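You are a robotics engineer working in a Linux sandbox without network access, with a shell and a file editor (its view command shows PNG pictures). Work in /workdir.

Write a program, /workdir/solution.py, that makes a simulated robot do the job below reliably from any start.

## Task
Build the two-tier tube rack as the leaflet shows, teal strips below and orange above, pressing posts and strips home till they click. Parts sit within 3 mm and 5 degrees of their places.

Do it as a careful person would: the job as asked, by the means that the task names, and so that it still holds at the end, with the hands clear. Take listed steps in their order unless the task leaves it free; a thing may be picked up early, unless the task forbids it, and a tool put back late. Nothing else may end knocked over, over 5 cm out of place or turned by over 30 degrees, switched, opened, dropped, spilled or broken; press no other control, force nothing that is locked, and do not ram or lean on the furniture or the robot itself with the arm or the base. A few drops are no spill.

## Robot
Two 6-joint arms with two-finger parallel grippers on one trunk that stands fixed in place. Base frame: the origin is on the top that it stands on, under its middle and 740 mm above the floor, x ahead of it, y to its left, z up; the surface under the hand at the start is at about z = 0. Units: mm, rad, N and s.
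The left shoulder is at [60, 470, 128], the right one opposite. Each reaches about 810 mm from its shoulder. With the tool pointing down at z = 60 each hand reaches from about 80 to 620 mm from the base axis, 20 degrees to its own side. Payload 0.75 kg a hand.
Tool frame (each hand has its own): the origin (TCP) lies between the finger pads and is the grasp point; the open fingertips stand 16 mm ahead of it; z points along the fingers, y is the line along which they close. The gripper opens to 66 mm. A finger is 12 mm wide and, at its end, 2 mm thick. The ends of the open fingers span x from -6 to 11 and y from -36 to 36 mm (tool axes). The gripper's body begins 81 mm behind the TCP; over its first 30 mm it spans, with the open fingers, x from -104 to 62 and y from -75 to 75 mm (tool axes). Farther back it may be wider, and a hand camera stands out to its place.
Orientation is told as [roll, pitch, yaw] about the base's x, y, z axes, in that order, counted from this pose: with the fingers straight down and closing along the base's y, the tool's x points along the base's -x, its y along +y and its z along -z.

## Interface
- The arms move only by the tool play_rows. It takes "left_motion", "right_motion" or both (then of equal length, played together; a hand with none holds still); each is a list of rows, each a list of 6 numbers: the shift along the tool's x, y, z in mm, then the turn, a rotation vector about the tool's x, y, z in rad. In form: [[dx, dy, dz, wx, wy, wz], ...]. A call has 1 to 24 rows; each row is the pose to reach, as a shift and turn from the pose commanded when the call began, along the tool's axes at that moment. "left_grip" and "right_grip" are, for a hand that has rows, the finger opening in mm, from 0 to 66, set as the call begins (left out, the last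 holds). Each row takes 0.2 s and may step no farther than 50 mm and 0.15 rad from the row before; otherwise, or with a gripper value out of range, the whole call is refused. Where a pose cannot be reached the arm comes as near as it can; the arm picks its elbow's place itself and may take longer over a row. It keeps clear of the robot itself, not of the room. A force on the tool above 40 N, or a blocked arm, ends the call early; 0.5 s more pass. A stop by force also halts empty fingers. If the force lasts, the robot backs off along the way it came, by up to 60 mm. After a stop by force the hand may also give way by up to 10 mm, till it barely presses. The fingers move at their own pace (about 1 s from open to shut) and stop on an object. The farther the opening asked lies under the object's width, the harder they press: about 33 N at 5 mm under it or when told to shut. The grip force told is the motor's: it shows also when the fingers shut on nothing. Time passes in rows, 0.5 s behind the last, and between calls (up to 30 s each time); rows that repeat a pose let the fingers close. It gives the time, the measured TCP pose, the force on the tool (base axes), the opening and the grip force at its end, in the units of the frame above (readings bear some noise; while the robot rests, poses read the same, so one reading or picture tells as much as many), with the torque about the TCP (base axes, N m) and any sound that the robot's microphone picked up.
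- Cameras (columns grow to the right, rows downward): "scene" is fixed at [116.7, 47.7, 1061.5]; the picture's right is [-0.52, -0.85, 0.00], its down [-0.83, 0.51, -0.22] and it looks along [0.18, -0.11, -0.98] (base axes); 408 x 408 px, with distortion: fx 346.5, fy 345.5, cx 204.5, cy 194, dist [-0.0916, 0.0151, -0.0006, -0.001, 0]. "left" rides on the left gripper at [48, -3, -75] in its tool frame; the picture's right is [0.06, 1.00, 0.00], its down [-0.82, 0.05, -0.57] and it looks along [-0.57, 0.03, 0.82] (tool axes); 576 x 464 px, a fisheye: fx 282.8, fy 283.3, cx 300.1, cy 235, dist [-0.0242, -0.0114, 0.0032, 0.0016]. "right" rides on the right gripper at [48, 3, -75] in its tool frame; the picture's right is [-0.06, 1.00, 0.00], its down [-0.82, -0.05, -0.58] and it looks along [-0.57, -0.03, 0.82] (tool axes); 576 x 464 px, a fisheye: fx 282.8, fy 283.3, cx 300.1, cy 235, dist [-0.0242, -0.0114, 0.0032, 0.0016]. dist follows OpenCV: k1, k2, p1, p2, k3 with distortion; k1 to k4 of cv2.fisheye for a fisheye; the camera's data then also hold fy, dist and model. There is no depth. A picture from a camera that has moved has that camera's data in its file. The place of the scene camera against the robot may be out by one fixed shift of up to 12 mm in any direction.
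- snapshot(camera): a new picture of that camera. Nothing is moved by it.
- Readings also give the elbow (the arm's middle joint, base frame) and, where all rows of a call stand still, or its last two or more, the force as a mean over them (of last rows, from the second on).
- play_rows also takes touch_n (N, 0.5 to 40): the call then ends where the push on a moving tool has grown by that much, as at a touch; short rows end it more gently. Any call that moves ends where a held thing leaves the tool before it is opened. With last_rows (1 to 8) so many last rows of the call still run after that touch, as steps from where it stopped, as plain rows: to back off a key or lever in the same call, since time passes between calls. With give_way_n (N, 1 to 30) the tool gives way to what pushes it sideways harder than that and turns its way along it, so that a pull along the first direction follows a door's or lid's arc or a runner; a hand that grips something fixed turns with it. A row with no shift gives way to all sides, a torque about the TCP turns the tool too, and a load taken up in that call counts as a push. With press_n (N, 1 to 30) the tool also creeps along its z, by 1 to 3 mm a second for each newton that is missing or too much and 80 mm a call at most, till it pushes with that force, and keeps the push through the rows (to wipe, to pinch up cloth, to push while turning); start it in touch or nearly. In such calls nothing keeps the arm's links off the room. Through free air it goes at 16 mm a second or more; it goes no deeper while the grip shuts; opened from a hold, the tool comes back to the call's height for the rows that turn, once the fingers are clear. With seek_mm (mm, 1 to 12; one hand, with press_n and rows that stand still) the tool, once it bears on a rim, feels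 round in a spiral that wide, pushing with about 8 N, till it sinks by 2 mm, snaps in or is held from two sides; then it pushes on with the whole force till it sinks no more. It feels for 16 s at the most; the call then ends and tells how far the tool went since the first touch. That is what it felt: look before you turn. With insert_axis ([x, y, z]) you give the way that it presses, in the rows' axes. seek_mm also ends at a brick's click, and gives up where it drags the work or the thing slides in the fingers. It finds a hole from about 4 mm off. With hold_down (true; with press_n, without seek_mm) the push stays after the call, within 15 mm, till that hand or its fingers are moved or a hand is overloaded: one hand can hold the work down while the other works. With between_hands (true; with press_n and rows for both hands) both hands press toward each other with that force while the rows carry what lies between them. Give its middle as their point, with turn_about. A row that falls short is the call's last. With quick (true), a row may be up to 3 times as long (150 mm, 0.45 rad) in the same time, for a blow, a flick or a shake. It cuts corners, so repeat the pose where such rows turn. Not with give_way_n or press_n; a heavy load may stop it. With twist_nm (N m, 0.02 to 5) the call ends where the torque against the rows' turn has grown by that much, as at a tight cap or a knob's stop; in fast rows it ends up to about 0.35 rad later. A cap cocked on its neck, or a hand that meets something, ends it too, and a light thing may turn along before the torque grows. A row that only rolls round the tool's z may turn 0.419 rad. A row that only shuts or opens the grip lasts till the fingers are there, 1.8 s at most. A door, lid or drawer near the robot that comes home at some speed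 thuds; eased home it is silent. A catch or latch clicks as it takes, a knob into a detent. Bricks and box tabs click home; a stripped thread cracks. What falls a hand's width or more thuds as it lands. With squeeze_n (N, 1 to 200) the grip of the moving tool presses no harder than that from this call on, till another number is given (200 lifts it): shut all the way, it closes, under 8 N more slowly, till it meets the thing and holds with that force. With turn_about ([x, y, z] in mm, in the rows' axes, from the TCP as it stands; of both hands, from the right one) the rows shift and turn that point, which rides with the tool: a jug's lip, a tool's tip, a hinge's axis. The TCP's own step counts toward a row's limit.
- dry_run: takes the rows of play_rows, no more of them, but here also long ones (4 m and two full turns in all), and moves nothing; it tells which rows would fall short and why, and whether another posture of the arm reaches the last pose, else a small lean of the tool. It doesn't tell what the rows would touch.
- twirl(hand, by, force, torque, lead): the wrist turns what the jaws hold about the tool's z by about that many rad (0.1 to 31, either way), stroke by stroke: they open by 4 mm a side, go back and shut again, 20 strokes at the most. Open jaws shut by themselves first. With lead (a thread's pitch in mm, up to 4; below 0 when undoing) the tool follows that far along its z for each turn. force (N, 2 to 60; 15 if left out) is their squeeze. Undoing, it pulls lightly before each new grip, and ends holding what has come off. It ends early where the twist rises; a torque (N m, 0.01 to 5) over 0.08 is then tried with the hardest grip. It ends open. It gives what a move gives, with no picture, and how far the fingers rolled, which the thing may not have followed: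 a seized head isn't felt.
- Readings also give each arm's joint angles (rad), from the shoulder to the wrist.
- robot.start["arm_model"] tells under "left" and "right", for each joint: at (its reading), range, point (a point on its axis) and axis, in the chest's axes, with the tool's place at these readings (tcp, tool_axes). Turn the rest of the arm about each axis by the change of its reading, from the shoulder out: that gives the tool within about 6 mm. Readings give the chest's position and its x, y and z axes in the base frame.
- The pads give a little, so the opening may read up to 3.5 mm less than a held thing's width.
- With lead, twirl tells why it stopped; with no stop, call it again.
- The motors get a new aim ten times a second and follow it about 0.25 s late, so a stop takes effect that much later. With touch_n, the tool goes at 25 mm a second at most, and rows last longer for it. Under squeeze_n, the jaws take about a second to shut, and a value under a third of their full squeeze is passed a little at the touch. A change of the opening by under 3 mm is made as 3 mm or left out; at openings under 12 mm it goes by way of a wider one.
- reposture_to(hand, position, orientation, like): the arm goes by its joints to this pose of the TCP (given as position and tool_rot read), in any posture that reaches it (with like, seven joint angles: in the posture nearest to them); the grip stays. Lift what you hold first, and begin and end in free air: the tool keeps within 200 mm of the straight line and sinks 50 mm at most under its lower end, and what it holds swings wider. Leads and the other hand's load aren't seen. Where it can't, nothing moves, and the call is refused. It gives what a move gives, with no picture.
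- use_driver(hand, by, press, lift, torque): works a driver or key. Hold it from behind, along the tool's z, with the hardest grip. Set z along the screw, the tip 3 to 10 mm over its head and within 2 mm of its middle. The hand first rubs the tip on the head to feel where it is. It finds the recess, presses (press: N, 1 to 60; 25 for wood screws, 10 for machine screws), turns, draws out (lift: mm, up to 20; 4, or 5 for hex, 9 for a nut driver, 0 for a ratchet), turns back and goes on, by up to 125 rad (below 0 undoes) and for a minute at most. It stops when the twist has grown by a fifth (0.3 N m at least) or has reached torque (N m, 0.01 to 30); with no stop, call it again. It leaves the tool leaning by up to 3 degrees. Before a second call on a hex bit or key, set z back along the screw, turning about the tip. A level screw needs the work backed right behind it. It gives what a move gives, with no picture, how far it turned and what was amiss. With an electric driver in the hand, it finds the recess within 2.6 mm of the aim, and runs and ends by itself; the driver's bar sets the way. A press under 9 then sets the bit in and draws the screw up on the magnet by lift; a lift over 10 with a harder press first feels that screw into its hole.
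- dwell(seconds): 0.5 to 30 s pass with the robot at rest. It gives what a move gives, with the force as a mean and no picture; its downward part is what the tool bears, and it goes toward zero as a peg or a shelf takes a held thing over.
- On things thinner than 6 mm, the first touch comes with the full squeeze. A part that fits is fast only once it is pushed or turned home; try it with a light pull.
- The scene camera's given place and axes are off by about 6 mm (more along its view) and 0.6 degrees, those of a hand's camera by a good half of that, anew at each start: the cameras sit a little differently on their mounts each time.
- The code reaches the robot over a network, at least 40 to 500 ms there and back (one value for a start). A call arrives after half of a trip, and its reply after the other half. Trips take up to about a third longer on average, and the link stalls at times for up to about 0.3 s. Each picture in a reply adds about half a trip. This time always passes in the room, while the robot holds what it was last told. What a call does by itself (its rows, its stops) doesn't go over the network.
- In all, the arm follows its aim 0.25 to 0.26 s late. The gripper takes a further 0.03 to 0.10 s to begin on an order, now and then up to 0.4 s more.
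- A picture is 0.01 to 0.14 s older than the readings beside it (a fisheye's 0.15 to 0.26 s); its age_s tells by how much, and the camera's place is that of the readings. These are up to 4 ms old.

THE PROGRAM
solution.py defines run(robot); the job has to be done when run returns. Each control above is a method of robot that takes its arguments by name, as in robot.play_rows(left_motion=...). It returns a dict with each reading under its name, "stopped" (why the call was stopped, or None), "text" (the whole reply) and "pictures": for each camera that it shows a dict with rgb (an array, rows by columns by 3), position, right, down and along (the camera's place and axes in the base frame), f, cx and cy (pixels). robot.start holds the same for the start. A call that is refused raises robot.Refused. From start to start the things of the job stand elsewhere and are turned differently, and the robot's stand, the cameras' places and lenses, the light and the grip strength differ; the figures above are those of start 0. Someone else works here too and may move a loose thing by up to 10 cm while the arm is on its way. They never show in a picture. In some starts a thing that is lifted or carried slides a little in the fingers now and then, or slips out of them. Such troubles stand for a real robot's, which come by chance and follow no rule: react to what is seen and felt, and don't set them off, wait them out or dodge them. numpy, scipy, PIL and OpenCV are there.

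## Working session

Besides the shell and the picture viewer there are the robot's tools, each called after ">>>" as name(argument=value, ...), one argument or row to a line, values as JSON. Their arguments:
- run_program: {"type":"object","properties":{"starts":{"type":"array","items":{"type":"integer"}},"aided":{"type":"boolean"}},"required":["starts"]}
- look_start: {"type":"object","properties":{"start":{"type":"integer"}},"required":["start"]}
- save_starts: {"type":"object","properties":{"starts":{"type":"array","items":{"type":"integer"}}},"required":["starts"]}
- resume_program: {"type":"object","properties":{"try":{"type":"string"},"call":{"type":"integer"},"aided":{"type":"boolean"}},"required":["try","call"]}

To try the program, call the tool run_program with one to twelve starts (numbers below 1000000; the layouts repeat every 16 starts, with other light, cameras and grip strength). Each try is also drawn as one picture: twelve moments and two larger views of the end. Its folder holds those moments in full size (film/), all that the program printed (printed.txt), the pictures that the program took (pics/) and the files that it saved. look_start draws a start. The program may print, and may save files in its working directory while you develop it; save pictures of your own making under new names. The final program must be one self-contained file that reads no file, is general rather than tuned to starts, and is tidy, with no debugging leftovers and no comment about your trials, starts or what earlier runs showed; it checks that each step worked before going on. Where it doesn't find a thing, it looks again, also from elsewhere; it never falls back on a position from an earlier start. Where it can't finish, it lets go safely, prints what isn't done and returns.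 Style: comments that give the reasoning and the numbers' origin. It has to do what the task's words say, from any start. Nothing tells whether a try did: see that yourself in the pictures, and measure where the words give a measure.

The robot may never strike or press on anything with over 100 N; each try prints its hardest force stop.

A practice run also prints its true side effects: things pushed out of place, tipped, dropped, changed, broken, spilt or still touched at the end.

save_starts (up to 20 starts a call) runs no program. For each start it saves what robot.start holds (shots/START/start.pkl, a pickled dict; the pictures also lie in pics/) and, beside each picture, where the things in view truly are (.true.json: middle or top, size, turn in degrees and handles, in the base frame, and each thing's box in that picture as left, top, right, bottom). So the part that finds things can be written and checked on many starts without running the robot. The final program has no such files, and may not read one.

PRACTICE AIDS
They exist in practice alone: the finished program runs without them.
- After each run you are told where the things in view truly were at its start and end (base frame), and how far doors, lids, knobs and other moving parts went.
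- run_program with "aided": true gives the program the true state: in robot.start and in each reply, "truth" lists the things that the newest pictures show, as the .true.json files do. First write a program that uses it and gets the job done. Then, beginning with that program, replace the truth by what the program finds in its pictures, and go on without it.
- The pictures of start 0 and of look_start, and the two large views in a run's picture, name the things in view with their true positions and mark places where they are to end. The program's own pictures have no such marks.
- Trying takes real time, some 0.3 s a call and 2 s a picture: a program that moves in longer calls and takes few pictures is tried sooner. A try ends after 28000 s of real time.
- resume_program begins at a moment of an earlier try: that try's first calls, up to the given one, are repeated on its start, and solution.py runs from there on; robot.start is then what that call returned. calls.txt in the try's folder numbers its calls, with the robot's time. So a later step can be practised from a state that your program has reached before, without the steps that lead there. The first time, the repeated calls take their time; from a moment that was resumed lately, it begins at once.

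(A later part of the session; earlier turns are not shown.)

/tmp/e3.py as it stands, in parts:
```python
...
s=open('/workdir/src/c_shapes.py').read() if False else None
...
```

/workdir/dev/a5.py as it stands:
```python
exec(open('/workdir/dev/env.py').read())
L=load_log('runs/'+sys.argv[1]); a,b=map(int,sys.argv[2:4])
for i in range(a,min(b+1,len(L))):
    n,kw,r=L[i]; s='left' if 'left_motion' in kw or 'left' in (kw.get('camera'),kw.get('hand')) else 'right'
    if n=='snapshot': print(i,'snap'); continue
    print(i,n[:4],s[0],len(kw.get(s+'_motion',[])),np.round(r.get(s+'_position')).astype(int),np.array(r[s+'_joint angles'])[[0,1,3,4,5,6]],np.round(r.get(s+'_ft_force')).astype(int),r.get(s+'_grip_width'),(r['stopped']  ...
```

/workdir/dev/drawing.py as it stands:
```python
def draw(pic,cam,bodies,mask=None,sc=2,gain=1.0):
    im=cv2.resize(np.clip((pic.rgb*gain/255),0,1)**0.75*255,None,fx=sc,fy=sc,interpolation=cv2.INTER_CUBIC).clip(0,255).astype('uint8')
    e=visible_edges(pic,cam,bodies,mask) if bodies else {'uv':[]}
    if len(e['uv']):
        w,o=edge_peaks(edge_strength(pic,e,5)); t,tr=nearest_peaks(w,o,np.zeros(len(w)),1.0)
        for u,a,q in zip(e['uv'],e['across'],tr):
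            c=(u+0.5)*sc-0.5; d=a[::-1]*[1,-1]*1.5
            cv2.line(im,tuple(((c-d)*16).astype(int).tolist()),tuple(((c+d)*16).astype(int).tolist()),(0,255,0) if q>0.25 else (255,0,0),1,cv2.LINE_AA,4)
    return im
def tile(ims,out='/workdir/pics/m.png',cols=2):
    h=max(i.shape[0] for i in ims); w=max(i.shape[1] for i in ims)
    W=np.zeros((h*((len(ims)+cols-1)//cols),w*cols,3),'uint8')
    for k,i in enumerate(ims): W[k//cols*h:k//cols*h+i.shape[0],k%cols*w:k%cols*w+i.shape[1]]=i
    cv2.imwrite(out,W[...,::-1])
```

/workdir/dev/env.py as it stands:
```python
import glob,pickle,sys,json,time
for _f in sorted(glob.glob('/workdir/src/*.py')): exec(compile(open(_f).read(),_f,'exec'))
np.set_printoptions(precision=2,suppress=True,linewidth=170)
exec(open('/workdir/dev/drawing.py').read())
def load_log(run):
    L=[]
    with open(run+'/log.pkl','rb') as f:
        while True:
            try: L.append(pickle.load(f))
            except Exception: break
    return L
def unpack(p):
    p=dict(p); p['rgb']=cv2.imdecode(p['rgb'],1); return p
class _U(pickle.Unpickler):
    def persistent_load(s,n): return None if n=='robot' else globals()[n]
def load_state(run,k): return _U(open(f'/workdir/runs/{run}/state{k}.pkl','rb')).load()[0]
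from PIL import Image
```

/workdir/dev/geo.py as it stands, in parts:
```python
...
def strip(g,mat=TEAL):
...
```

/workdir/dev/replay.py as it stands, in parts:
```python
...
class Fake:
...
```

```bash
cd /workdir; python3 dev/a5.py 025_start81 638 680 | cut -c1-120; python3 - <<'E'
exec(open('/workdir/dev/env.py').read())
L=load_log('runs/025_start81')
print(L[639][2]['truth'][:30])
E
```

```text
638 play r 2 [485 112 157] [ 0.99  0.81  0.83 -0.36  0.56 -2.62] [-10 -16  -3] 11.2  []
639 snap
640 play r 2 [486 114 153] [ 0.99  0.83  0.82 -0.35  0.56 -2.62] [ -8 -12   0] 11.2  []
641 play r 2 [486 113 144] [ 0.99  0.84  0.82 -0.35  0.56 -2.64] [-5 -8  1] 11.2  []
642 play r 2 [487 112 146] [ 0.99  0.84  0.82 -0.36  0.56 -2.62] [ 2  3 -1] 11.2  []
643 play r 2 [486 113 146] [ 0.99  0.84  0.82 -0.36  0.56 -2.62] [ 3  8 -2] 11.2  []
644 play r 2 [485 113 142] [ 0.99  0.84  0.83 -0.35  0.55 -2.63] [-2 -3 -5] 11.2  []
645 play r 2 [486 113 140] [ 0.99  0.84  0.82 -0.35  0.56 -2.63] [-12 -17  -2] 11.2  []
646 play r 2 [486 115 141] [ 0.99  0.85  0.82 -0.35  0.55 -2.63] [-2 -3  2] 11.2  []
647 play r 1 [486 118 161] [ 0.99  0.84  0.77 -0.32  0.58 -2.67] [ -7 -10  -4] 11.2  []
648 play r 3 [487 115 141] [ 0.99  0.84  0.82 -0.36  0.55 -2.63] [12 19  1] 11.2  []
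649 snap
650 play r 2 [486 113 140] [ 0.99  0.84  0.83 -0.36  0.55 -2.62] [13 21 -1] 11.2  []
651 play r 2 [486 112 142] [ 0.99  0.84  0.83 -0.36  0.56 -2.62] [-1 -1 -5] 11.2  []
652 play r 2 [488 113 147] [ 0.99  0.84  0.82 -0.37  0.55 -2.62] [ 6  9 -3] 11.2  []
653 play r 2 [487 113 147] [ 0.99  0.83  0.82 -0.37  0.56 -2.62] [ 5  6 -3] 11.2  []
654 play r 2 [485 114 145] [ 0.99  0.83  0.83 -0.36  0.55 -2.62] [4 7 1] 11.2  []
655 play r 2 [486 114 142] [ 0.99  0.84  0.82 -0.36  0.56 -2.62] [-4 -7  0] 11.2  []
656 play r 2 [486 114 137] [ 0.99  0.85  0.82 -0.36  0.56 -2.62] [-10 -17  -1] 11.2  []
657 play r 2 [487 114 138] [ 0.99  0.85  0.82 -0.37  0.55 -2.62] [1 3 4] 11.1  []
658 play r 1 [488 115 151] [ 0.99  0.84  0.79 -0.36  0.58 -2.63] [-4 -5 -4] 11.1  []
659 play r 2 [486 114 141] [ 0.99  0.85  0.81 -0.35  0.56 -2.63] [11 20 -1] 11.1  []
660 snap
661 play r 2 [488 112 144] [ 0.99  0.83  0.83 -0.37  0.55 -2.62] [12 20  0] 11.2  []
662 play r 2 [486 113 143] [ 0.99  0.83  0.84 -0.35  0.55 -2.63] [ -6 -14  -2] 11.2  []
663 play r 2 [488 113 150] [ 0.99  0.83  0.82 -0.36  0.55 -2.62] [-10 -15  -2] 11.2  []
664 play r 2 [487 114 150] [ 0.99  0.83  0.82 -0.35  0.55 -2.63] [-3 -4  0] 11.2  []
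665 play r 2 [487 114 149] [ 0.99  0.83  0.82 -0.35  0.55 -2.63] [4 4 3] 11.2  []
666 play r 2 [487 114 144] [ 0.99  0.84  0.81 -0.35  0.56 -2.63] [-10 -18  -2] 11.2  []
667 play r 2 [488 115 145] [ 0.99  0.84  0.81 -0.36  0.55 -2.63] [3 3 4] 11.2  []
668 play r 1 [486 116 147] [ 0.99  0.84  0.81 -0.34  0.56 -2.65] [-3 -2 -5] 11.2  []
669 play r 2 [486 115 143] [ 0.99  0.84  0.82 -0.36  0.55 -2.62] [10 16 -3] 11.2  []
670 snap
671 play r 2 [484 113 145] [ 0.99  0.83  0.84 -0.37  0.55 -2.62] [ 6 11 -4] 11.2  []
672 play r 2 [484 113 145] [ 0.99  0.83  0.84 -0.37  0.55 -2.62] [ -6 -11  -2] 11.2  []
673 play r 2 [484 115 151] [ 0.99  0.83  0.83 -0.36  0.55 -2.62] [ -8 -12  -1] 11.2  []
674 play r 2 [484 114 145] [ 0.99  0.83  0.84 -0.36  0.55 -2.62] [4 7 2] 11.2  []
675 play r 2 [485 116 152] [ 0.99  0.83  0.82 -0.37  0.55 -2.62] [0 2 1] 11.2  []
676 play r 2 [485 115 145] [ 0.99  0.84  0.82 -0.36  0.56 -2.62] [-11 -17  -2] 11.2  []
677 play r 2 [486 116 144] [ 0.99  0.84  0.81 -0.36  0.55 -2.62] [-6 -9  1] 11.2  []
678 play r 1 [486 116 152] [ 0.99  0.84  0.8  -0.36  0.57 -2.62] [ 0 -1 -3] 11.2  []
679 play r 2 [486 111 141] [ 0.99  0.82  0.86 -0.37  0.53 -2.62] [ 8 13 -1] 11.2  []
680 snap
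[{'name': 'white rack base', 'centre': [401.0, 16.0, 20.0], 'size': [244.0, 208.0, 40.0], 'yaw': -93.0, 'tilt': 0, 'foot_top_z': [0.0, 40.0]}, {'name': 'long bright tube', 'centre': [245.0, 319.0, 22.0], 'size': [220.0, 12.0, 12.0], 'yaw': -90.0, 'tilt': 0, 'foot_top_z': [16.0, 28.0]}, {'name': 'long bright tube', 'centre': [429.0, 14.0, 24.0], 'size': [220.0, 12.0, 12.0], 'yaw': 87.0, 'tilt': 0, 'foot_top_z': [18.0, 31.0]}, {'name': 'long bright tube', 'centre': [401.0, 16.0, 24.0], 'size': [220.0, 12.0, 12.0], 'yaw': 87.0, 'tilt': 0, 'foot_top_z': [18.0, 31.0]}, {'name': 'long bright tube', 'centre': [338.0, 320.0, 22.0], 'size': [220.0, 12.0, 12.0], 'yaw': -90.0, 'tilt': 0, 'foot_top_z': [16.0, 28.0]}, {'name': 'long bright tube', 'centre': [345.0, 19.0, 24.0], 'size': [220.0, 12.0, 12.0], 'yaw': 87.0, 'tilt': 0, 'foot_top_z': [18.0, 31.0]}, {'name': 'long bright tube', 'centre': [373.0, 17.0, 24.0], 'size': [220.0, 12.0, 12.0], 'yaw': 87.0, 'tilt': 0, 'foot_top_z': [18.0, 31.0]}, {'name': 'long bright tube', 'centre': [457.0, 13.0, 24.0], 'size': [220.0, 12.0, 12.0], 'yaw': 87.0, 'tilt': 0, 'foot_top_z': [18.0, 31.0]}, {'name': 'long bright tube', 'centre': [259.0, -240.0, 6.0], 'size': [220.0, 12.0, 12.0], 'yaw': 94.0, 'tilt': 0, 'foot_top_z': [0.0, 13.0]}, {'name': 'long bright tube', 'centre': [380.0, -278.0, 22.0], 'size': [220.0, 12.0, 12.0], 'yaw': -85.0, 'tilt': 0, 'foot_top_z': [16.0, 28.0]}, {'name': 'long bright tube', 'centre': [411.0, -275.0, 22.0], 'size': [220.0, 12.0, 12.0], 'yaw': -85.0, 'tilt': 0, 'foot_top_z': [16.0, 28.0]}, {'name': 'black side rail', 'centre': [430.0, 286.0, 17.0], 'size': [21.0, 195.0, 34.0], 'yaw': 3.0, 'tilt': 0, 'foot_top_z': [0.0, 34.0]}, {'name': 'black side rail', 'centre': [610.0, -270.0, 17.0], 'size': [21.0, 195.0, 34.0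], 'yaw': -89.0, 'tilt': 0, 'foot_top_z': [0.0, 34.0]}, {'name': 'short bright post', 'centre': [299.0, -493.0, 71.0], 'size': [12.0, 12.0, 130.0], 'yaw': 115.0, 'tilt': 0, 'foot_top_z': [6.0, 136.0]}, {'name': 'short bright post', 'centre': [495.0, 117.0, 107.0], 'size': [12.0, 12.0, 130.0], 'yaw': -130.0, 'tilt': 1, 'foot_top_z': [42.0, 173.0]}, {'name': 'short bright post', 'centre': [382.0, -454.0, 71.0], 'size': [12.0, 12.0, 130.0], 'yaw': 115.0, 'tilt': 0, 'foot_top_z': [6.0, 136.0]}]
```

```bash
cd /workdir; python3 - <<'E'
exec(open('/workdir/dev/env.py').read())
L=load_log('runs/025_start81')
import re
D=[l for l in open('runs/025_start81/debug.txt') if ' down ' in l and 640<int(l.split()[0])<862]
for l in D:
    i=int(l.split()[0]); t=L[i][2].get('truth') or []
    print(l.strip()[:60].ljust(60),[(x['centre'],x['tilt'],x['foot_top_z'][0]) for x in t if 'post' in x['name'] and x['centre'][1]>0],[x['centre'][:2]+[x['yaw']] for x in t if 'base' in x['name']])
for k in (2,3):
    try:
        j=load_state('025_start81',k); print(j.arms[1].play.T)
    except Exception as e: print(e)
E
```

```text
646       down [ 1.1 -0.8 19.3] [-2.  -3.2  2.3]             [([495.0, 118.0, 91.0], 0, 26.0)] [[401.0, 16.0, -93.0]]
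657       down [ 0.4 -1.7 16.5] [1.1 2.8 4. ]                [([495.0, 118.0, 88.0], 1, 23.0)] [[401.0, 16.0, -93.0]]
667       down [ 2.4 -2.3 22.8] [2.6 2.8 4.1]                [([496.0, 119.0, 95.0], 0, 30.0)] [[401.0, 16.0, -93.0]]
677       down [ 3.4  0.2 22.7] [-5.7 -8.8  0.7]             [([494.0, 120.0, 94.0], 0, 29.0)] [[401.0, 16.0, -93.0]]
688       down [-2.  -1.2 19.2] [ -9.  -13.4   1.8]          [([494.0, 115.0, 91.0], 1, 26.0)] [[401.0, 16.0, -93.0]]
695       down [ 4.  -1.6 18.6] [-1.9 -3.8  2.8]             [([495.0, 121.0, 91.0], 1, 26.0)] [[401.0, 16.0, -93.0]]
705       down [-1.1  1.4 18.7] [ -6.4 -12.1   0.9]          [([492.0, 117.0, 91.0], 0, 26.0)] [[401.0, 16.0, -93.0]]
715       down [-0.7 -3.5 19.5] [-0.4 -1.6  4.5]             [([497.0, 116.0, 91.0], 0, 26.0)] [[401.0, 16.0, -93.0]]
725       down [ 5.8  0.1 22. ] [2.6 3.  3.8]                [([494.0, 124.0, 94.0], 0, 29.0)] [[401.0, 16.0, -93.0]]
733       down [-2.9  0.5 19.1] [ -7.7 -14.6   3.2]          [([493.0, 114.0, 91.0], 0, 26.0)] [[401.0, 16.0, -93.0]]
741       down [ 2.3 -3.6 19. ] [ -9.6 -14.8   0.8]          [([498.0, 119.0, 91.0], 1, 26.0)] [[401.0, 16.0, -93.0]]
749       down [ 2.   2.5 19.5] [ -9.9 -15.1   3.7]          [([491.0, 119.0, 91.0], 1, 26.0)] [[401.0, 16.0, -93.0]]
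764       down [ 1.  -1.2 18.6] [-2.5 -5.9  3.9]             [([495.0, 119.0, 90.0], 1, 25.0)] [[401.0, 16.0, -93.0]]
772       down [ 1.  -0.7 19.1] [2.4 2.7 4. ]                [([494.0, 118.0, 91.0], 0, 26.0)] [[401.0, 16.0, -93.0]]
779       down [ 2.2 -1.7 23.3] [-0.1 -0.9  3.4]             [([495.0, 119.0, 95.0], 0, 30.0)] [[401.0, 16.0, -93.0]]
788       down [ 1.6  0.4 18.7] [-10.  -14.3   1.7]          [([494.0, 119.0, 91.0], 1, 26.0)] [[401.0, 16.0, -93.0]]
795       down [-0.7 -1.1 18.5] [ -4.8 -10.2   2.2]          [([495.0, 117.0, 90.0], 1, 25.0)] [[401.0, 16.0, -93.0]]
804       down [ 3.6 -2.8 19.1] [ -7.9 -14.3   2.2]          [([498.0, 120.0, 91.0], 0, 26.0)] [[401.0, 16.0, -93.0]]
810       down [ 0.1  0.6 20.1] [3.4 1.9 4.5]                [([492.0, 118.0, 91.0], 0, 26.0)] [[401.0, 16.0, -93.0]]
820       down [-0.1 -4.  19.5] [-4.4 -6.7  3.4]             [([497.0, 116.0, 91.0], 0, 26.0)] [[401.0, 16.0, -93.0]]
830       down [ 4.6 -1.4 19.3] [ -8.6 -15.2   2.8]          [([496.0, 122.0, 91.0], 0, 26.0)] [[401.0, 16.0, -93.0]]
838       down [-3.9  0.2 19. ] [ -9.  -13.9   2.3]          [([493.0, 114.0, 91.0], 1, 26.0)] [[401.0, 16.0, -93.0]]
849       down [ 2.1 -4.3 19.5] [2.4 4.9 4.4]                [([499.0, 119.0, 91.0], 0, 26.0)] [[401.0, 16.0, -93.0]]
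859       down [ 3.4  4.  21.3] [3.1 2.9 3.7]                [([491.0, 121.0, 93.0], 1, 28.0)] [[401.0, 16.0, -93.0]]
[[ 0.02 -0.    0.01 -0.    0.    0.01]
 [ 0.    0.01  0.01  0.    0.    0.01]]
[Errno 2] No such file or directory: '/workdir/runs/025_start81/state3.pkl'
```

```bash
cd /workdir; cat > dev/touches.py <<'E'
# touches.py RUNS... : touches needed for each part
import sys,glob,re,collections
H=collections.defaultdict(list)
for run in sys.argv[1:]:
    for d in sorted(glob.glob(f'/workdir/runs/{run}_start*')):
        kind=None;n=0;out=[]
        for l in open(d+'/debug.txt'):
            m=re.match(r'\d+ (tube|post|rail|teal strip|orange strip) \[',l)
            if m or 'end cpu' in l:
                if n: H[kind.split()[-1]].append(n); out.append(f'{kind[0]}{n}')
                n=0; kind=m and m.group(1)
            elif re.match(r'\d+ +down ',l): n+=1
        print(d[-12:],*out)
for k,v in H.items(): print(k,sorted(collections.Counter(v).items()))
E
python3 dev/touches.py 019 022 025
```

```text
/019_start48
/019_start49 t7 t2 p3 p5 p3 p2 r3 r5 o1 o1
/019_start50 t2
/019_start51 t1 t1 p1 p2 p2 p7 r1 r18 o2 o2
/019_start52 t1 t3 p13 p6 p2 p1 r5 r2 o1 o2
/019_start53 t2 t1 p1 p2 p1 p1 r6 r1 o3 o1
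/019_start54 t1 t1
/019_start57 t1 t1 p2 p1 p3 p1 r1 r2 o2 o1
/019_start58 t1 t4 p1 p5 p1 p2 r3 r7 o2 o2
/019_start61 t4 t6 p13 p1 p1 p1 r3 r13 o2 o1
/019_start62 t11 t1 p7 p1 p2 p1 r3 r7 o1 o1
/019_start63 t1 t4 p1 p2 p1 p2 r2 r2 o1 o2
/022_start48 t1 t3 p2 p1 p1 p2 r2 r1 o2 o3
/022_start50 t1 t2 p2 p1 p7 p1 r2 r8 o1 o3
/022_start54 t2 t5 p14 p2 p2 p5 r1 r1
/022_start55 t1 t1 p1 p1 p1 p1 r1 r3 o1 o1
/022_start56 t4 t1 p1 p1 p1 p5 r4 r2 o1 o1
/022_start59 t2 t1 p2 p1 p1 p1 r3 r2 o2 o1
/022_start60 t8 t1 p1 p2 p6 p3 r1 r1 o3
/022_start67 t5 t1 p1 p5 p2 p2 r1 r2 o1 o1
/022_start68 t3 t2 p1 p24 p24 p24 p24 p1 p1 p1 r5 r2 o2 o5
/022_start73 t2 t3 p2 p24 p24 p24
/025_start80 t1
/025_start81 t1 t12 p24
/025_start82 t4 t1
/025_start84 t1
/025_start85 t1 t1 p2 p1 p3 p5 r1
/025_start86 t1 t2 p1
strip [(1, 43), (2, 20), (3, 8), (4, 5), (5, 3), (6, 1), (7, 1), (8, 1), (11, 1), (12, 1)]
post [(1, 38), (2, 21), (3, 5), (5, 6), (6, 2), (7, 3), (13, 2), (14, 1), (24, 8)]
rail [(1, 11), (2, 10), (3, 6), (4, 1), (5, 3), (6, 1), (7, 2), (8, 1), (13, 1), (18, 1)]
```

```bash
cd /workdir; cat > dev/touch2.py <<'E'
import sys,glob,re,collections,numpy as np
np.set_printoptions(precision=2,suppress=True,linewidth=170)
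R=collections.defaultdict(list)
def vecs(l): return [np.array(v.split(),float) for v in re.findall(r'\[([^\]]*)\]',l)]
for run in sys.argv[1:]:
    for d in sorted(glob.glob(f'/workdir/runs/{run}_start*')):
        if d[-11:] in ('022_start68','022_start73'): continue
        L=open(d+'/debug.txt').read().split('\n')
        for i,l in enumerate(L):
            m=re.match(r'\d+ (tube|post|rail|teal strip|orange strip) \[',l)
            if m: kind=m.group(1).split()[-1]; k=0
            elif re.match(r'\d+ +over ',l): v=vecs(l); off=v[0]; over=np.array(v[1:]); n0=int(l.split()[0])
            elif re.match(r'\d+ +down ',l):
                p=np.array(vecs(l)[:-1]); ok='press' in L[i+1]; R[kind].append((k,off,over,p,ok)); k+=1
for kind,r in R.items():
    miss=np.array([np.linalg.norm((p-off)[:,:2],axis=1).max() for k,off,o,p,ok in r if not ok])
    hole=np.array([np.linalg.norm(p[:,:2],axis=1).max() for k,off,o,p,ok in r if ok])
    hz=np.array([o[:,2].mean() for k,off,o,p,ok in r])
    print(kind,len(r),'control miss pct',np.percentile(miss,[10,25,50,75,90]),'believed hole',np.percentile(hole,[10,25,50,75,90,100]),'over z',np.percentile(hz,[5,25,50,75,95]))
    print('  heights failed',np.histogram([p[:,2].mean() for k,off,o,p,ok in r if not ok],np.arange(0,32,1.5))[0])
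    print('  heights ok    ',np.histogram([p[:,2].mean() for k,off,o,p,ok in r if ok],np.arange(0,32,1.5))[0])
    print('  by index',[(j,sum(ok for k,_,_,_,ok in r if k==j),sum(k==j for k,*_ in r)) for j in range(14)])
E
python3 dev/touch2.py 018 019 022 025; grep -n "^POST_\|^RAIL_\|^PIN\|^UPPER\|^POCKET\|^TUBE" src/c_shapes.py; sed -n 28,58p src/c_shapes.py
```

```text
strip 519 control miss pct [0.54 0.81 1.2  1.64 2.04] believed hole [0.32 0.5  0.71 0.95 1.32 2.31] over z [12.6  13.45 13.95 14.5  15.4 ]
  heights failed [  0   0   0   0  11  76  40  61 214  12   0   0   0   0   0   0   0   0   0   0   0]
  heights ok     [21 70  8  5  1  0  0  0  0  0  0  0  0  0  0  0  0  0  0  0  0]
  by index [(0, 56, 116), (1, 25, 60), (2, 6, 35), (3, 8, 29), (4, 2, 21), (5, 1, 19), (6, 1, 18), (7, 1, 17), (8, 0, 16), (9, 0, 16), (10, 2, 16), (11, 2, 14), (12, 0, 12), (13, 0, 12)]
post 336 control miss pct [0.45 0.9  1.39 2.   2.54] believed hole [0.91 1.34 2.06 3.   3.86 5.1 ] over z [23.2 24.3 25.  25.6 26.7]
  heights failed [ 0  0  0  0  0  0  6  6  7  7  4  7 40 99 48  7  3  1  0  0  0]
  heights ok     [20 36 25  9  6  4  0  0  0  0  0  0  0  0  0  0  0  0  0  0  0]
  by index [(0, 45, 102), (1, 27, 57), (2, 8, 30), (3, 0, 22), (4, 6, 22), (5, 3, 16), (6, 3, 13), (7, 0, 10), (8, 0, 10), (9, 0, 10), (10, 1, 10), (11, 0, 9), (12, 5, 9), (13, 2, 4)]
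rail 167 control miss pct [0.36 0.61 0.85 1.24 1.52] believed hole [0.31 0.41 0.63 0.91 1.28 1.92] over z [21.87 22.7  23.05 23.6  24.42]
  heights failed [ 0  0  0  0  0  3  7 11  7 13 17 43 13  3  1  0  0  0  0  0  0]
  heights ok     [16  8 13  4  4  1  0  0  0  0  0  0  0  0  0  0  0  0  0  0  0]
  by index [(0, 18, 50), (1, 15, 32), (2, 6, 17), (3, 2, 11), (4, 2, 9), (5, 1, 7), (6, 2, 6), (7, 1, 4), (8, 0, 3), (9, 0, 3), (10, 0, 3), (11, 0, 3), (12, 1, 3), (13, 0, 2)]
8:RAIL_X = 105.0          # the rails' middle lines
9:RAIL_TOP = 24.5         # above a rail's foot
10:POCKET_FLOOR = 11.6
11:POCKET_PITCH = 28.0
12:POST_Y = 87.0
13:PIN_Y = 42.0
14:POST_FOOT = 6.0         # a post's lower end, in its socket and in the wooden block alike
15:UPPER_FOOT = 118.0      # an upper rail's foot
16:TUBE_LENGTH, POST_LENGTH, TUBE_RADIUS = 220.0, 130.0, 6.0
96:TUBE, POST = rod_shape(TUBE_LENGTH), rod_shape(POST_LENGTH)
    return s


def rail_shape(upper):
    """A rail with its back wall towards +x. An upper one stands on its bosses, whose sockets face down."""
    s, side, wall, end, top, floor = Shape(BLACK), 9.93, 5.93, 75.6, RAIL_TOP, POCKET_FLOOR
    foot, boss_top = (1.5, 24.6) if upper else (0.0, 20.0)
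    s.box((-side, -end, foot), (side, end, floor))
    s.box((wall, -end, foot), (side, end, top))
    ys = np.r_[-end, np.add.outer(np.arange(-2, 3) * POCKET_PITCH, [-6.57, 6.57]).ravel(), end]
    for a, b in ys.reshape(-1, 2):
        s.box((-side, a, foot), (side, b, top))
        s.line((-side, a + 1, top), (-side, b - 1, top), X, -Z, 3)
    for a, b in ys[1:-1].reshape(-1, 2):
        s.line((-side, a + 1, floor), (-side, b - 1, floor), X, -Z, 3)
        s.line((wall, a + 1, top), (wall, b - 1, top), X, -Z, 3, RECESS)
        for y, k in ((a, -1), (b, 1)):
            s.line((1 - side, y, top), (wall - 1, y, top), k * Y, -Z, 3, RECESS)
            s.line((-side, y, floor + 1), (-side, y, top - 1), k * Y, X, 2, RECESS)
    s.line((side, -end, top), (side, end, top), -X, -Z, 26)
    for k in (1, -1):
        s.line((k * side, -end, foot), (k * side, end, foot), Z, -k * X, 26)
        s.line((-side, k * end, top), (side, k * end, top), -k * Y, -Z, 5)
        for x in (side, -side):
            s.line((x, k * end, 3), (x, k * end, top - 2), -k * Y, -np.sign(x) * X, 3)
        s.cylinder(0, k * POST_Y, 10.05, 0, boss_top, 5)
        s.arc((0, k * POST_Y, boss_top), 10.05, (-1, 0), (0, -1), 18)
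        s.arc((0, k * POST_Y, 0), 10.05, (0, 1), (-1, 0), 18)
        if not upper:
            s.arc((0, k * POST_Y, boss_top), 7.4, (1, 0), (0, -1), 10, RECESS)
        s.cylinder(0, k * PIN_Y, 2.6, top - 1, 32.0, 2)
```

```bash
cd /workdir; cat >> dev/touch2.py <<'E'
for kind,r in R.items():
    a=np.array([np.linalg.norm((o-off)[:,:2],axis=1).max() for k,off,o,p,ok in r if not ok]); b=np.array([np.linalg.norm((p-o)[:,:2],axis=1).max() for k,off,o,p,ok in r if not ok])
    print(kind,'over-aim',np.percentile(a,[25,50,75,90]),'down-over',np.percentile(b,[25,50,75,90]))
r=R['post']
for i,(k,off,o,p,ok) in enumerate(r):
    if not ok and p[0,2]<16: print(k,o[0],p[0],'| next',r[i+1][0],r[i+1][3][0],r[i+1][4])
E
python3 dev/touch2.py 018 019 022 025 | tail -n +13
```

```text
strip over-aim [0.41 0.66 1.08 1.44] down-over [0.72 1.08 1.53 1.89]
post over-aim [0.85 1.25 1.66 2.09] down-over [0.63 0.99 1.52 2.  ]
rail over-aim [0.42 0.58 0.67 0.85] down-over [0.42 0.72 1.21 1.53]
0 [ 1.2  0.8 26.2] [ 0.4  0.2 12.4] | next 1 [-0.2 -1.1 11. ] False
1 [ 0.4  0.7 22.8] [-0.2 -1.1 11. ] | next 2 [-1.4 -4.9  3.4] True
0 [ 0.2 -0.4 23.8] [ 0.3 -0.1 12.6] | next 1 [ 3.8 -1.2 21.2] False
1 [ 0.8  0.3 25.3] [ 0.5 -0.1 10.1] | next 2 [-1.3 -0.7  3.4] True
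0 [ 0.8 -1.  24.1] [-1.8 -0.7  9.2] | next 1 [-2.5  0.3  1.5] True
0 [ 2.4 -0.5 25.7] [ 1.9  0.2 11.2] | next 1 [-1.6  0.8  1.3] True
2 [-0.8 -1.3 23.6] [ 1.5 -1.3 10.6] | next 3 [-0.2  1.  14.7] False
3 [-0.3  2.  26.8] [-0.2  1.  14.7] | next 4 [-3.1 -0.5 21. ] False
3 [-0.   2.6 25.7] [ 1.3  0.8 12.5] | next 4 [-2.5 -0.4 20.8] False
1 [-0.1  0.9 25.5] [ 1.3 -1.  14.6] | next 2 [ 0.7 -1.1 13.6] False
2 [-0.  -0.3 25. ] [ 0.7 -1.1 13.6] | next 3 [ 0.4  1.7 20.5] False
0 [ 0.7 -0.3 25.4] [-0.1  0.  14.2] | next 1 [-0.1 -1.6 18.1] False
0 [ 1.  -1.2 23.4] [ 0.5 -1.  15.1] | next 1 [-2.8  1.5  2.1] True
1 [ 0.8  0.  26.9] [-1.9  2.5  9.6] | next 2 [ 1.1 -2.2 20.3] False
2 [ 0.2 -0.5 26.1] [-0.3 -0.7 15.8] | next 3 [ 2.4  4.  20.3] False
0 [ 0.3 -0.8 24.4] [-1.  -0.5  9.1] | next 1 [ 0.2  0.3 18.8] False
0 [ 0.1  1.2 22.7] [ 0.   0.2 15.2] | next 1 [-0.8  0.8  2.1] True
0 [ 1.  -0.7 26.6] [-0.5 -0.6 13.2] | next 1 [-2.5  0.1  2. ] True
2 [ 0.5 -0.8 21.4] [ 0.1 -0.1 11.1] | next 3 [ 2.5  0.6 19.5] False
5 [ 2.9 -2.3 24.4] [ 1.3 -1.  10.6] | next 6 [-1.8  1.2  4.9] True
1 [ 0.6 -0.8 25.7] [-0.9  0.3 12.6] | next 2 [-0.5 -0.2 17.1] False
0 [ 0.6 -0.9 25. ] [-1.3 -0.3 10.4] | next 1 [-0.6  0.8  5.7] True
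1 [ 1.  -1.5 26.2] [-0.7  0.5  9.7] | next 2 [ 1.  -2.2 20.7] False
0 [-1.9  0.3 25. ] [ 1.5 -0.5 13.3] | next 1 [-1.5  1.1 20. ] False
2 [-2.  -0.2 24.4] [ 0.8 -1.1 13.4] | next 3 [ 0.7  1.6 20.3] False
1 [-1.   1.3 26.4] [ 0.3  0.5 13.9] | next 2 [ 0.4 -2.2 20.4] False
1 [ 0.8 -0.3 22.9] [-0.4 -0.2 13.5] | next 2 [-0.8 -1.1 23. ] False
3 [ 1.8 -0.  25.6] [ 0.2  0.2 15.9] | next 4 [-2.3  1.3  2.4] True
0 [ 0.7 -1.  24.2] [-0.2  0.4 13.8] | next 1 [-2.2  1.9  0.8] True
2 [ 1.3 -0.1 25.4] [-1.2 -1.  11.6] | next 3 [ 2.5  1.3 21.9] False
```

```bash
cd /workdir; cat dev/trace.py | head -90; grep -c "rests" runs/*/debug.txt | grep -v ":0"; cat dev/x_drop.py | head -50
```

```text
# ---- development only: record all calls, keep checkpoints, draw the fits
import pickle as _pickle, os as _os, time as _time
class _Recorder:
    def __init__(s,robot):
        s._r=robot; s._f=open('log.pkl','wb'); s.Refused=robot.Refused; s.start=robot.start; s.n=0; s._save('start',{},robot.start)
    def _save(s,name,kw,r):
        r=dict(r)
        if r.get('pictures'): r['pictures']={k:dict(v,rgb=cv2.imencode('.png',np.asarray(v['rgb']))[1]) for k,v in r['pictures'].items()}
        _pickle.dump((name,kw,r),s._f); s._f.flush()
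    def __getattr__(s,name):
        def call(**kw):
            r=getattr(s._r,name)(**kw); s.n+=1; s._save(name,kw,r)
            if r.get('stopped') or 'out of reach' in r.get('text',''): say('  #STOP',r.get('stopped'),[l for l in r['text'].split('\n') if 'reach' in l or 'stop' in l])
            return r
        return call
_dbg=open('debug.txt','w',buffering=1)
_rec=None
def say(*words):
    with np.printoptions(precision=1, suppress=True, linewidth=250, legacy='1.25'):
        print(_rec.n,*words,file=_dbg)
class _P(_pickle.Pickler):
    def persistent_id(s,o):
        if o is _rec: return 'robot'
        if isinstance(o,type) and globals().get(o.__name__) is o: return o.__name__
class _U(_pickle.Unpickler):
    def persistent_load(s,n): return _rec if n=='robot' else globals()[n]
def _checkpoint(job,number):
    say('checkpoint',number,'cpu',round(_time.process_time()))
    with open(f'state{number}.pkl','wb') as f: _P(f,2).dump((job,_rec.n))
    if number==_LAST: raise StopIteration
Job.checkpoint=_checkpoint
_align=align
def align(picture,camera,camera_cov,bodies,mask=None,searches=2):
    cam,cov=_align(picture,camera,camera_cov,bodies,mask,searches)
    if _rec.n>58 and searches==3:
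        im=cv2.resize(np.clip(picture.rgb/255,0,1)**0.75*255,None,fx=1.5,fy=1.5,interpolation=cv2.INTER_CUBIC).clip(0,255).astype('uint8')
        e=visible_edges(picture,cam,bodies,mask)
        if len(e['uv']):
            w,o=edge_peaks(edge_strength(picture,e,5)); t,tr=nearest_peaks(w,o,np.zeros(len(w)),1.0)
            for u,a,q in zip(e['uv'],e['across'],tr):
                c=(u+0.5)*1.5-0.5; d=a[::-1]*[1,-1]*1.5
                cv2.line(im,tuple(((c-d)*16).astype(int).tolist()),tuple(((c+d)*16).astype(int).tolist()),(0,255,0) if q>0.25 else (255,0,0),1,cv2.LINE_AA,4)
        _k=[0]
        while _os.path.exists(f'fit{_rec.n:04d}_{_k[0]}.jpg'): _k[0]+=1
        cv2.imwrite(f'fit{_rec.n:04d}_{_k[0]}.jpg',im[...,::-1],[cv2.IMWRITE_JPEG_QUALITY,88])
    return cam,cov
_run=run
def run(robot):
    global _rec
    cv2.setNumThreads(1)
    _rec=_Recorder(robot)
    try:
        if _RESUME and not robot.start.get('clock')==0:
            job,_rec.n=_U(open(f'/workdir/runs/{_RESUME[0]}/state{_RESUME[1]}.pkl','rb')).load()
            job.build(); job.withdraw()
        else: _run(_rec)
    except StopIteration: pass
    except Failed as e: say('FAILED',e)
    except Exception:
        import traceback; say('CRASH',traceback.format_exc()); raise
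    import resource; say('end cpu',round(_time.process_time()),'MB',resource.getrusage(resource.RUSAGE_SELF).ru_maxrss//1000)
runs/021_start51/debug.txt:9
runs/021_start57/debug.txt:7
runs/022_start48/debug.txt:1
runs/022_start54/debug.txt:1
runs/022_start60/debug.txt:10
runs/022_start68/debug.txt:26
runs/022_start73/debug.txt:1
runs/023_start51/debug.txt:1
runs/023_start56/debug.txt:4
runs/023_start68/debug.txt:4
runs/023_start73/debug.txt:4
runs/024_start81/debug.txt:6
runs/024_start82/debug.txt:18
runs/024_start84/debug.txt:1
runs/025_start80/debug.txt:3
runs/025_start81/debug.txt:7
runs/025_start82/debug.txt:10
runs/025_start84/debug.txt:9
runs/025_start85/debug.txt:4
runs/025_start86/debug.txt:7


def drop_rolled(job, thing, roll, height):
    starts = holds(job.arms, thing.kind, thing.place, job.relief(thing))
    plan = Plan(thing, starts, starts)
    if plan.cost > 6:
        return None
    plan = job.take(plan)
    arm = plan.arm
    job.lift(arm, 45)
    relief = job.relief()
    spots = job.free_spots(thing)
    wide = grid_of(np.linspace(-90, 90, 13), np.linspace(-50, 50, 6), [0])
    spots = spots[relief.depths(apply(spots, wide))[1] == 0]
    spots = np.r_[spots, spots @ pose(rotation=rot_z(np.pi))]
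    goals = np.concatenate([shifted(spots, height * Z) @ pose(rotation=rot_x(k * roll)) @ inverse(arm.load.place) for k in (1, -1)])
    cost = pose_costs(arm, goals, 40, relief, 30) + 0.3 * np.abs(arm.joints(goals) - arm.q).sum(1)
    say("DROP", thing.kind, round(np.degrees(roll)), cost.min(), len(spots))
    job.travel(arm, arm.joints(goals[cost.argmin()]), hold=2)
    job.lost = Thing(thing.kind, arm.true_pose() @ arm.load.place)
    arm.load = None
    arm.grip(50, 4)
    job.lift(arm, 60)
    return arm


def run(robot):
    job = Job(robot)
    job.survey()
    job.checkpoint(0)
    rng = np.random.default_rng(int(abs(job.calibration.rack[0, 3])))
    for kind in ("teal strip", "rail"):
        thing = min(job.stock(kind), key=lambda t: Plan(t, *[holds(job.arms, t.kind, t.place, job.relief(t))] * 2).cost)
        for n in range(8):
            try:
                drop_rolled(job, thing, rng.uniform(1.15, 1.45), 55)
            except Setback as e:
                say("SETBACK", e)
                job.recover()
            job.search(kind, 2)
            thing = job.stock(kind)[-1]
            if sum(1 for l in open("debug.txt") if "DROP " + kind in l) >= 4:
                break
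```

```bash
cd /workdir; sed -n 150,300p src/b_fit.py
```

```text
    points, piece = e[:, :3], e[:, 13].astype(int)

    depth = np.array([shape.hits(inverse(T)[:3, 3], points @ T[:3, :3]) for shape, T in solids])
    behind = np.where(np.isfinite(depth.min(0)), material[depth.argmin(0)], NOTHING)
    lens = np.stack([picture.pixels(points + 0.1 * axis) - uv for axis in np.eye(3)], -1) / 0.1
    along = np.einsum("nij,nj->ni", lens, e[:, 3:6])
    across = unit(along[:, ::-1] * [1, -1])
    slope = np.einsum("ni,nij->nj", across, lens)
    sign = np.where((slope * e[:, 6:9]).sum(1) < 0, -1.0, 1.0)[:, None]
    across, slope = across * sign, slope * sign
    folded = (slope * e[:, 9:12]).sum(1) < 0
    # An edge seen end on has no direction in the picture.
    keep = (depth.min(0) > 0.9995) & (np.linalg.norm(along, axis=1) > 0.3 * np.linalg.norm(slope, axis=1))
    # A face's direction vector may carry its width; the edges of a sliver cannot be told apart.
    for face, shown in ((e[:, 6:9], True), (e[:, 9:12], folded)):
        keep &= ~(shown & (np.linalg.norm(face, axis=1) > 1.5) & (np.abs((slope * face).sum(1)) < 3.5))
    step = np.zeros((len(e), 3))
    for m in set(material[piece]):
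        mine = material[piece] == m
        usable, step[mine] = contrast(m, behind[mine], e[mine, 12], folded[mine])
        keep[mine] &= usable
    owner = np.array(owners)[piece]

    moves = np.zeros((len(e), 1 + len(bodies), 6))
    for i, body in enumerate(bodies):
        mine = owner == i
        g = slope[mine] @ frames[i][:3, :3]
        moves[mine, 1 + i] = np.c_[g, np.cross(apply(inverse(frames[i]), points[mine]), g)]
        if not body.carried:
            moves[mine, 0] = -np.c_[slope[mine], np.cross(points[mine], slope[mine])]
    band = (e[:, 12] == BAND) * np.linalg.norm(slope, axis=1)
    inset = inset - np.array([body.carried for body in bodies])[owner]
    # A rod's many flank points say little that is new; its few end points fix its range and its place lengthwise.
    worth = np.where(band > 0, 0.3, np.where(material[piece] == STEEL, 1.5, 1.0))
    found = dict(uv=uv + (inset * band)[:, None] * across, across=across, step=step, owner=owner, piece=piece,
                 worth=worth, band=band, steel=(material[piece] == STEEL) & (behind == NOTHING) & (e[:, 12] != RECESS),
                 moves=np.column_stack([moves.reshape(len(e), 6 + 6 * len(bodies)), band]))
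    return {name: value[keep] for name, value in found.items()}


def edge_strength(picture, edges, reach):
    """For each edge point, the expected kind of contrast at whole pixels up to `reach` across it."""
    across = edges["across"][:, None]
    line = edges["uv"][:, None] + np.arange(-reach, reach + 1)[None, :, None] * across
    # The band on a steel flank fades over a millimetre or two, so from close by it is read on a coarser scale.
    size = np.maximum(edges["band"], 1)[:, None, None]
    outer, inner = [sum(picture.colours(line + size * (k * across + t * across[..., ::-1] * [1, -1]))
                        for t in (-1.3, 0, 1.3)) / 3 for k in (-1, 1)]
    change = (inner - outer) / 2
    strength = np.maximum(np.einsum("nsc,nc->ns", change, edges["step"]), 0)
    free = ~edges["step"].any(1)
    strength[free] = np.sqrt((change[free] ** 2).mean(2))
    # Steel is bluer than the table and the wood; highlights and shadows leave the hue alone.
    steel = edges["steel"]
    gain = np.log((inner[steel] + 8) / (outer[steel] + 8))
    strength[steel] = np.maximum(0.2 * strength[steel] + 75 * (gain[..., 2] - gain[..., 1]), 0)
    return strength * picture.inside(line, 0)


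def edge_peaks(strength):
    """Peaks of each profile: a weight of 0 to 1 at its pixel, and its exact offset."""
    left, mid, right = strength[:, :-2], strength[:, 1:-1], strength[:, 2:]
    peak = (mid > left) & (mid >= right)
    offset = np.arange(mid.shape[1]) - mid.shape[1] // 2 + peak * 0.5 * (right - left) / np.maximum(
        2 * mid - left - right, 1e-6)
    # Grain gives slopes of about 1 grey level a pixel; 4 is a clear edge. Weak peaks beside strong ones count less.
    nearby = cv2.dilate(mid.astype(np.float32), np.ones((1, 9), np.uint8))
    return peak * mid ** 2 / (mid ** 2 + 3.0 ** 2) * np.sqrt(mid / np.maximum(nearby, 1e-6)), offset


def best_step(moves, worth, weight, offset, start, rng):
    """The step, in units of the prior, that lays most edge points on peaks; tried from many random ones."""
    n, size = moves.shape
    reach = weight.shape[1] // 2
    grid = np.arange(-reach, reach + 0.01, 0.5)
    steps = np.r_[np.zeros((1, size)), rng.normal(size=(150, size)) * rng.uniform(0.2, 1.3, (150, 1)) - start]
    rows = np.arange(n) * len(grid)
    for blur, kept in ((3.0, 60), (1.8, 16), (1.0, 1)):
        if blur > reach / 2.5 and kept > 1:
            continue
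        near = np.exp(-0.5 * ((grid - np.arange(-reach, reach + 1)[:, None]) / blur) ** 2)
        mass = weight @ near
        pull = ((weight * offset) @ near - mass * grid) / (mass + 0.3)
        gain = np.log(1 + np.minimum(mass, 1) / 0.3)
        weighted = moves * worth[:, None] * 0.35 / blur ** 2
        solve = np.linalg.inv(0.5 * weighted.T @ moves + np.eye(size))
        for _ in range(7):
            at = np.clip(np.rint((steps @ moves.T + reach) * 2), 0, len(grid) - 1).astype(int) + rows
            steps = steps + (pull.ravel()[at] @ weighted - steps - start) @ solve
        shift = steps @ moves.T
        at = np.clip(np.rint((shift + reach) * 2), 0, len(grid) - 1).astype(int) + rows
        score = 0.35 * (gain.ravel()[at] * (np.abs(shift) < reach)) @ worth - 0.5 * ((steps + start) ** 2).sum(1)
        steps = steps[np.argsort(-score)[:kept]]
    return steps[0]


def nearest_peaks(weight, offset, shift, blur):
    """For each edge point the best peak near `shift`: its offset, and how far it is to be trusted."""
    close = weight / (1 + ((offset - shift[:, None]) / blur) ** 2) ** 2
    best = close.argmax(1)
    rows = np.arange(len(best))
    return offset[rows, best], close[rows, best]


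def shares_found(across, found):
    """The share of the edge points that were found: of all, and of those that run in the worst direction."""
    angles = np.arange(0, np.pi, np.pi / 12)
    weights = (across @ np.array([np.cos(angles), np.sin(angles)])) ** 4
    return found.sum() / max(len(found), 1), ((found @ weights + 1) / (weights.sum(0) + 2)).min() * found.any()


def align(picture, camera, camera_cov, bodies, mask=None, searches=2):
    """Fits the camera's and the bodies' poses to the picture's edges, each held by its covariance.

    The bodies are changed in place. Returns the camera's pose and the covariance of all steps, the
    camera's first.
    """
    covs = [camera_cov] + [np.zeros((6, 6)) if b.cov is None else b.cov for b in bodies]
    root = np.diag([0.0] * 6 * len(covs) + [BAND_DOUBT])
    for i, cov in enumerate(covs):
        values, vectors = np.linalg.eigh(cov)
        root[6 * i:6 * i + 6, 6 * i:6 * i + 6] = vectors * np.sqrt(np.maximum(values, 0))
    root = root[:, np.abs(root).sum(0) > 0]
    priors = [camera] + [b.place for b in bodies]
    state, rng = np.zeros(root.shape[1]), np.random.default_rng(0)
    normal = np.eye(len(state))
    for turn in range(searches + 2):
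        edges = visible_edges(picture, camera, bodies, mask, BAND_INSET + root[-1] @ state)
        if len(edges["uv"]) < 8:
            for body in bodies:
                body.seen = body.support = body.firmness = body.evidence = 0
            break
        moves = edges["moves"] @ root
        doubt = np.percentile(np.linalg.norm(moves, axis=1), 98)
        reach = int(np.clip(2.5 * doubt / (1 + turn), 5, 45)) if turn < searches else 5
        weight, offset = edge_peaks(edge_strength(picture, edges, reach))
        step = best_step(moves, edges["worth"], weight, offset, state, rng) if turn < searches else np.zeros(len(state))
        for blur in (1.5, 1.2, 1.0, 1.0):
            target, trust = nearest_peaks(weight, offset, moves @ step, blur)
            # Neighbouring points err alike, so each counts as if it were good to 1 pixel only.
            weighted = moves * (trust * edges["worth"])[:, None]
            normal = weighted.T @ moves + np.eye(len(state))
            step = np.linalg.solve(normal, target @ weighted - state)
        state = state + step
        poses = [nudged(T, s) for T, s in zip(priors, (root[:-1] @ state).reshape(-1, 6))]
        camera = poses[0]
        for i, body in enumerate(bodies):
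            mine = edges["owner"] == i
            body.place, body.seen, body.evidence = poses[1 + i], int(mine.sum()), trust[mine] @ edges["worth"][mine]
            body.support, body.firmness = shares_found(edges["across"][mine], trust[mine] > 0.25)
    return camera, root @ np.linalg.solve(normal, root.T)
```

```bash
cd /workdir; cat > dev/replay2.py <<'E'
# python3 dev/replay2.py RUN : replays a run with its own solution.py (harness too), saves the cases of tumbled parts and of changes
import sys,os,pickle,copy,numpy as np,cv2
exec(open('/workdir/dev/replay.py').read().split("src=open")[0])
src=open(run_dir+'/solution.py').read().split('# ---- development only: record all calls')[0]
G={'__name__':'sol'}; os.chdir(run_dir); exec(compile(src,'sol','exec'),G)
G['say']=lambda *a:None
fake=Fake(); rests=[]; changes=[]; jobs=[]
def dump(s):
    return dict(n=s.n,camera=s.camera.copy(),cov=s.cov.copy(),mask=s.mask.copy(),white=np.array(s.white),pic=list(L[s.n][2]['pictures'].values())[0],truth=L[s.n][2].get('truth'))
_p=G['Picture'].__init__
def pinit(s,*a,**k): _p(s,*a,**k); s.n=fake.n
G['Picture'].__init__=pinit
_w=G['World'].__init__
def winit(s,*a): _w(s,*a); jobs.append(s)
G['World'].__init__=winit
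def scene(job): return dict(rack=job.calibration.rack,loose=[(t.kind,t.place.copy()) for t in job.loose],built=[(t.kind,t.place.copy()) for t in job.built])
_m=G['match_outlines']
def mo(shot,kind,place):
    if sys._getframe(1).f_code.co_name not in ('examine','<listcomp>'): rests.append(dict(dump(shot),kind=kind,place=place.copy(),run=sys.argv[1],**scene(jobs[0])))
    return _m(shot,kind,place)
G['match_outlines']=mo
if 'Change' in G:
    _c=G['Change'].__init__; cur=[]
    def cinit(s,b,a,line,*r): cur.append((dump(b),dump(a))); _c(s,b,a,line,*r)
    G['Change'].__init__=cinit
    _f=G['World'].find_again
    def fa(job,lost,before):
        cur.clear(); c=dict(run=sys.argv[1],n=fake.n,kind=lost.kind,source=lost.source.copy(),place=lost.place.copy(),qs=[a.q for a in job.arms],fixed=job.fixed.astype(np.int16),**scene(job))
        changes.append(c)
        try: _f(job,lost,before)
        finally: c['pairs']=cur[:3]
    G['World'].find_again=fa
cv2.setNumThreads(1)
try: G['run'](fake)
except End as e: print('end at',e,'of',len(L))
print(sys.argv[1],len(rests),len(changes),fake.n,len(L))
pickle.dump((rests,changes),open(run_dir+'/cases2.pkl','wb'))
E
(for r in 025_start84 025_start85 025_start82 025_start81 025_start86 025_start80 021_start51 021_start57 022_start60 022_start68 023_start56 023_start68 023_start73 024_start81 024_start82; do echo $r; done | xargs -P2 -I{} sh -c 'OMP_NUM_THREADS=1 OPENBLAS_NUM_THREADS=1 python3 dev/replay2.py {} 2>&1 | tail -3' > dev/replay.out 2>&1 &) ; sleep 240; cat dev/replay.out
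```

```text
Not done: a teal strip could not be put in (the fingers did not close on the part). Not built in: 5 x tube, 4 x post, 1 x teal strip, 2 x orange strip, 2 x rail.
025_start84 18 10 511 512
Not done: a rail could not be put in (stopped in row 11 (right hand): the force on the tool passed its limit at 44 N (the readings are from after the stop); the commanded pose is now the measured one). Not built in: 5 x tube, 2 x orange strip, 1 x rail.
025_start85 10 11 836 837
Not done: a post could not be put in (stopped in row 10 (right hand): the force on the tool passed its limit at 40 N (the readings are from after the stop); the commanded pose is now the measured one). Not built in: 5 x tube, 4 x post, 2 x orange strip, 2 x rail.
025_start82 20 13 758 759
Not done: a post could not be put in (stopped in row 7 (right hand): the force on the tool passed its limit at 41 N (the readings are from after the stop); the commanded pose is now the measured one). Not built in: 5 x tube, 4 x post, 2 x orange strip, 2 x rail.
025_start81 14 18 1045 1046
Not done: a teal strip could not be put in (stopped in row 14 (right hand): the force on the tool passed its limit at 49 N (the readings are from after the stop); the commanded pose is now the measured one). Not built in: 5 x tube, 4 x post, 1 x teal strip, 2 x orange strip, 2 x rail.
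025_start80 6 4 388 389
```

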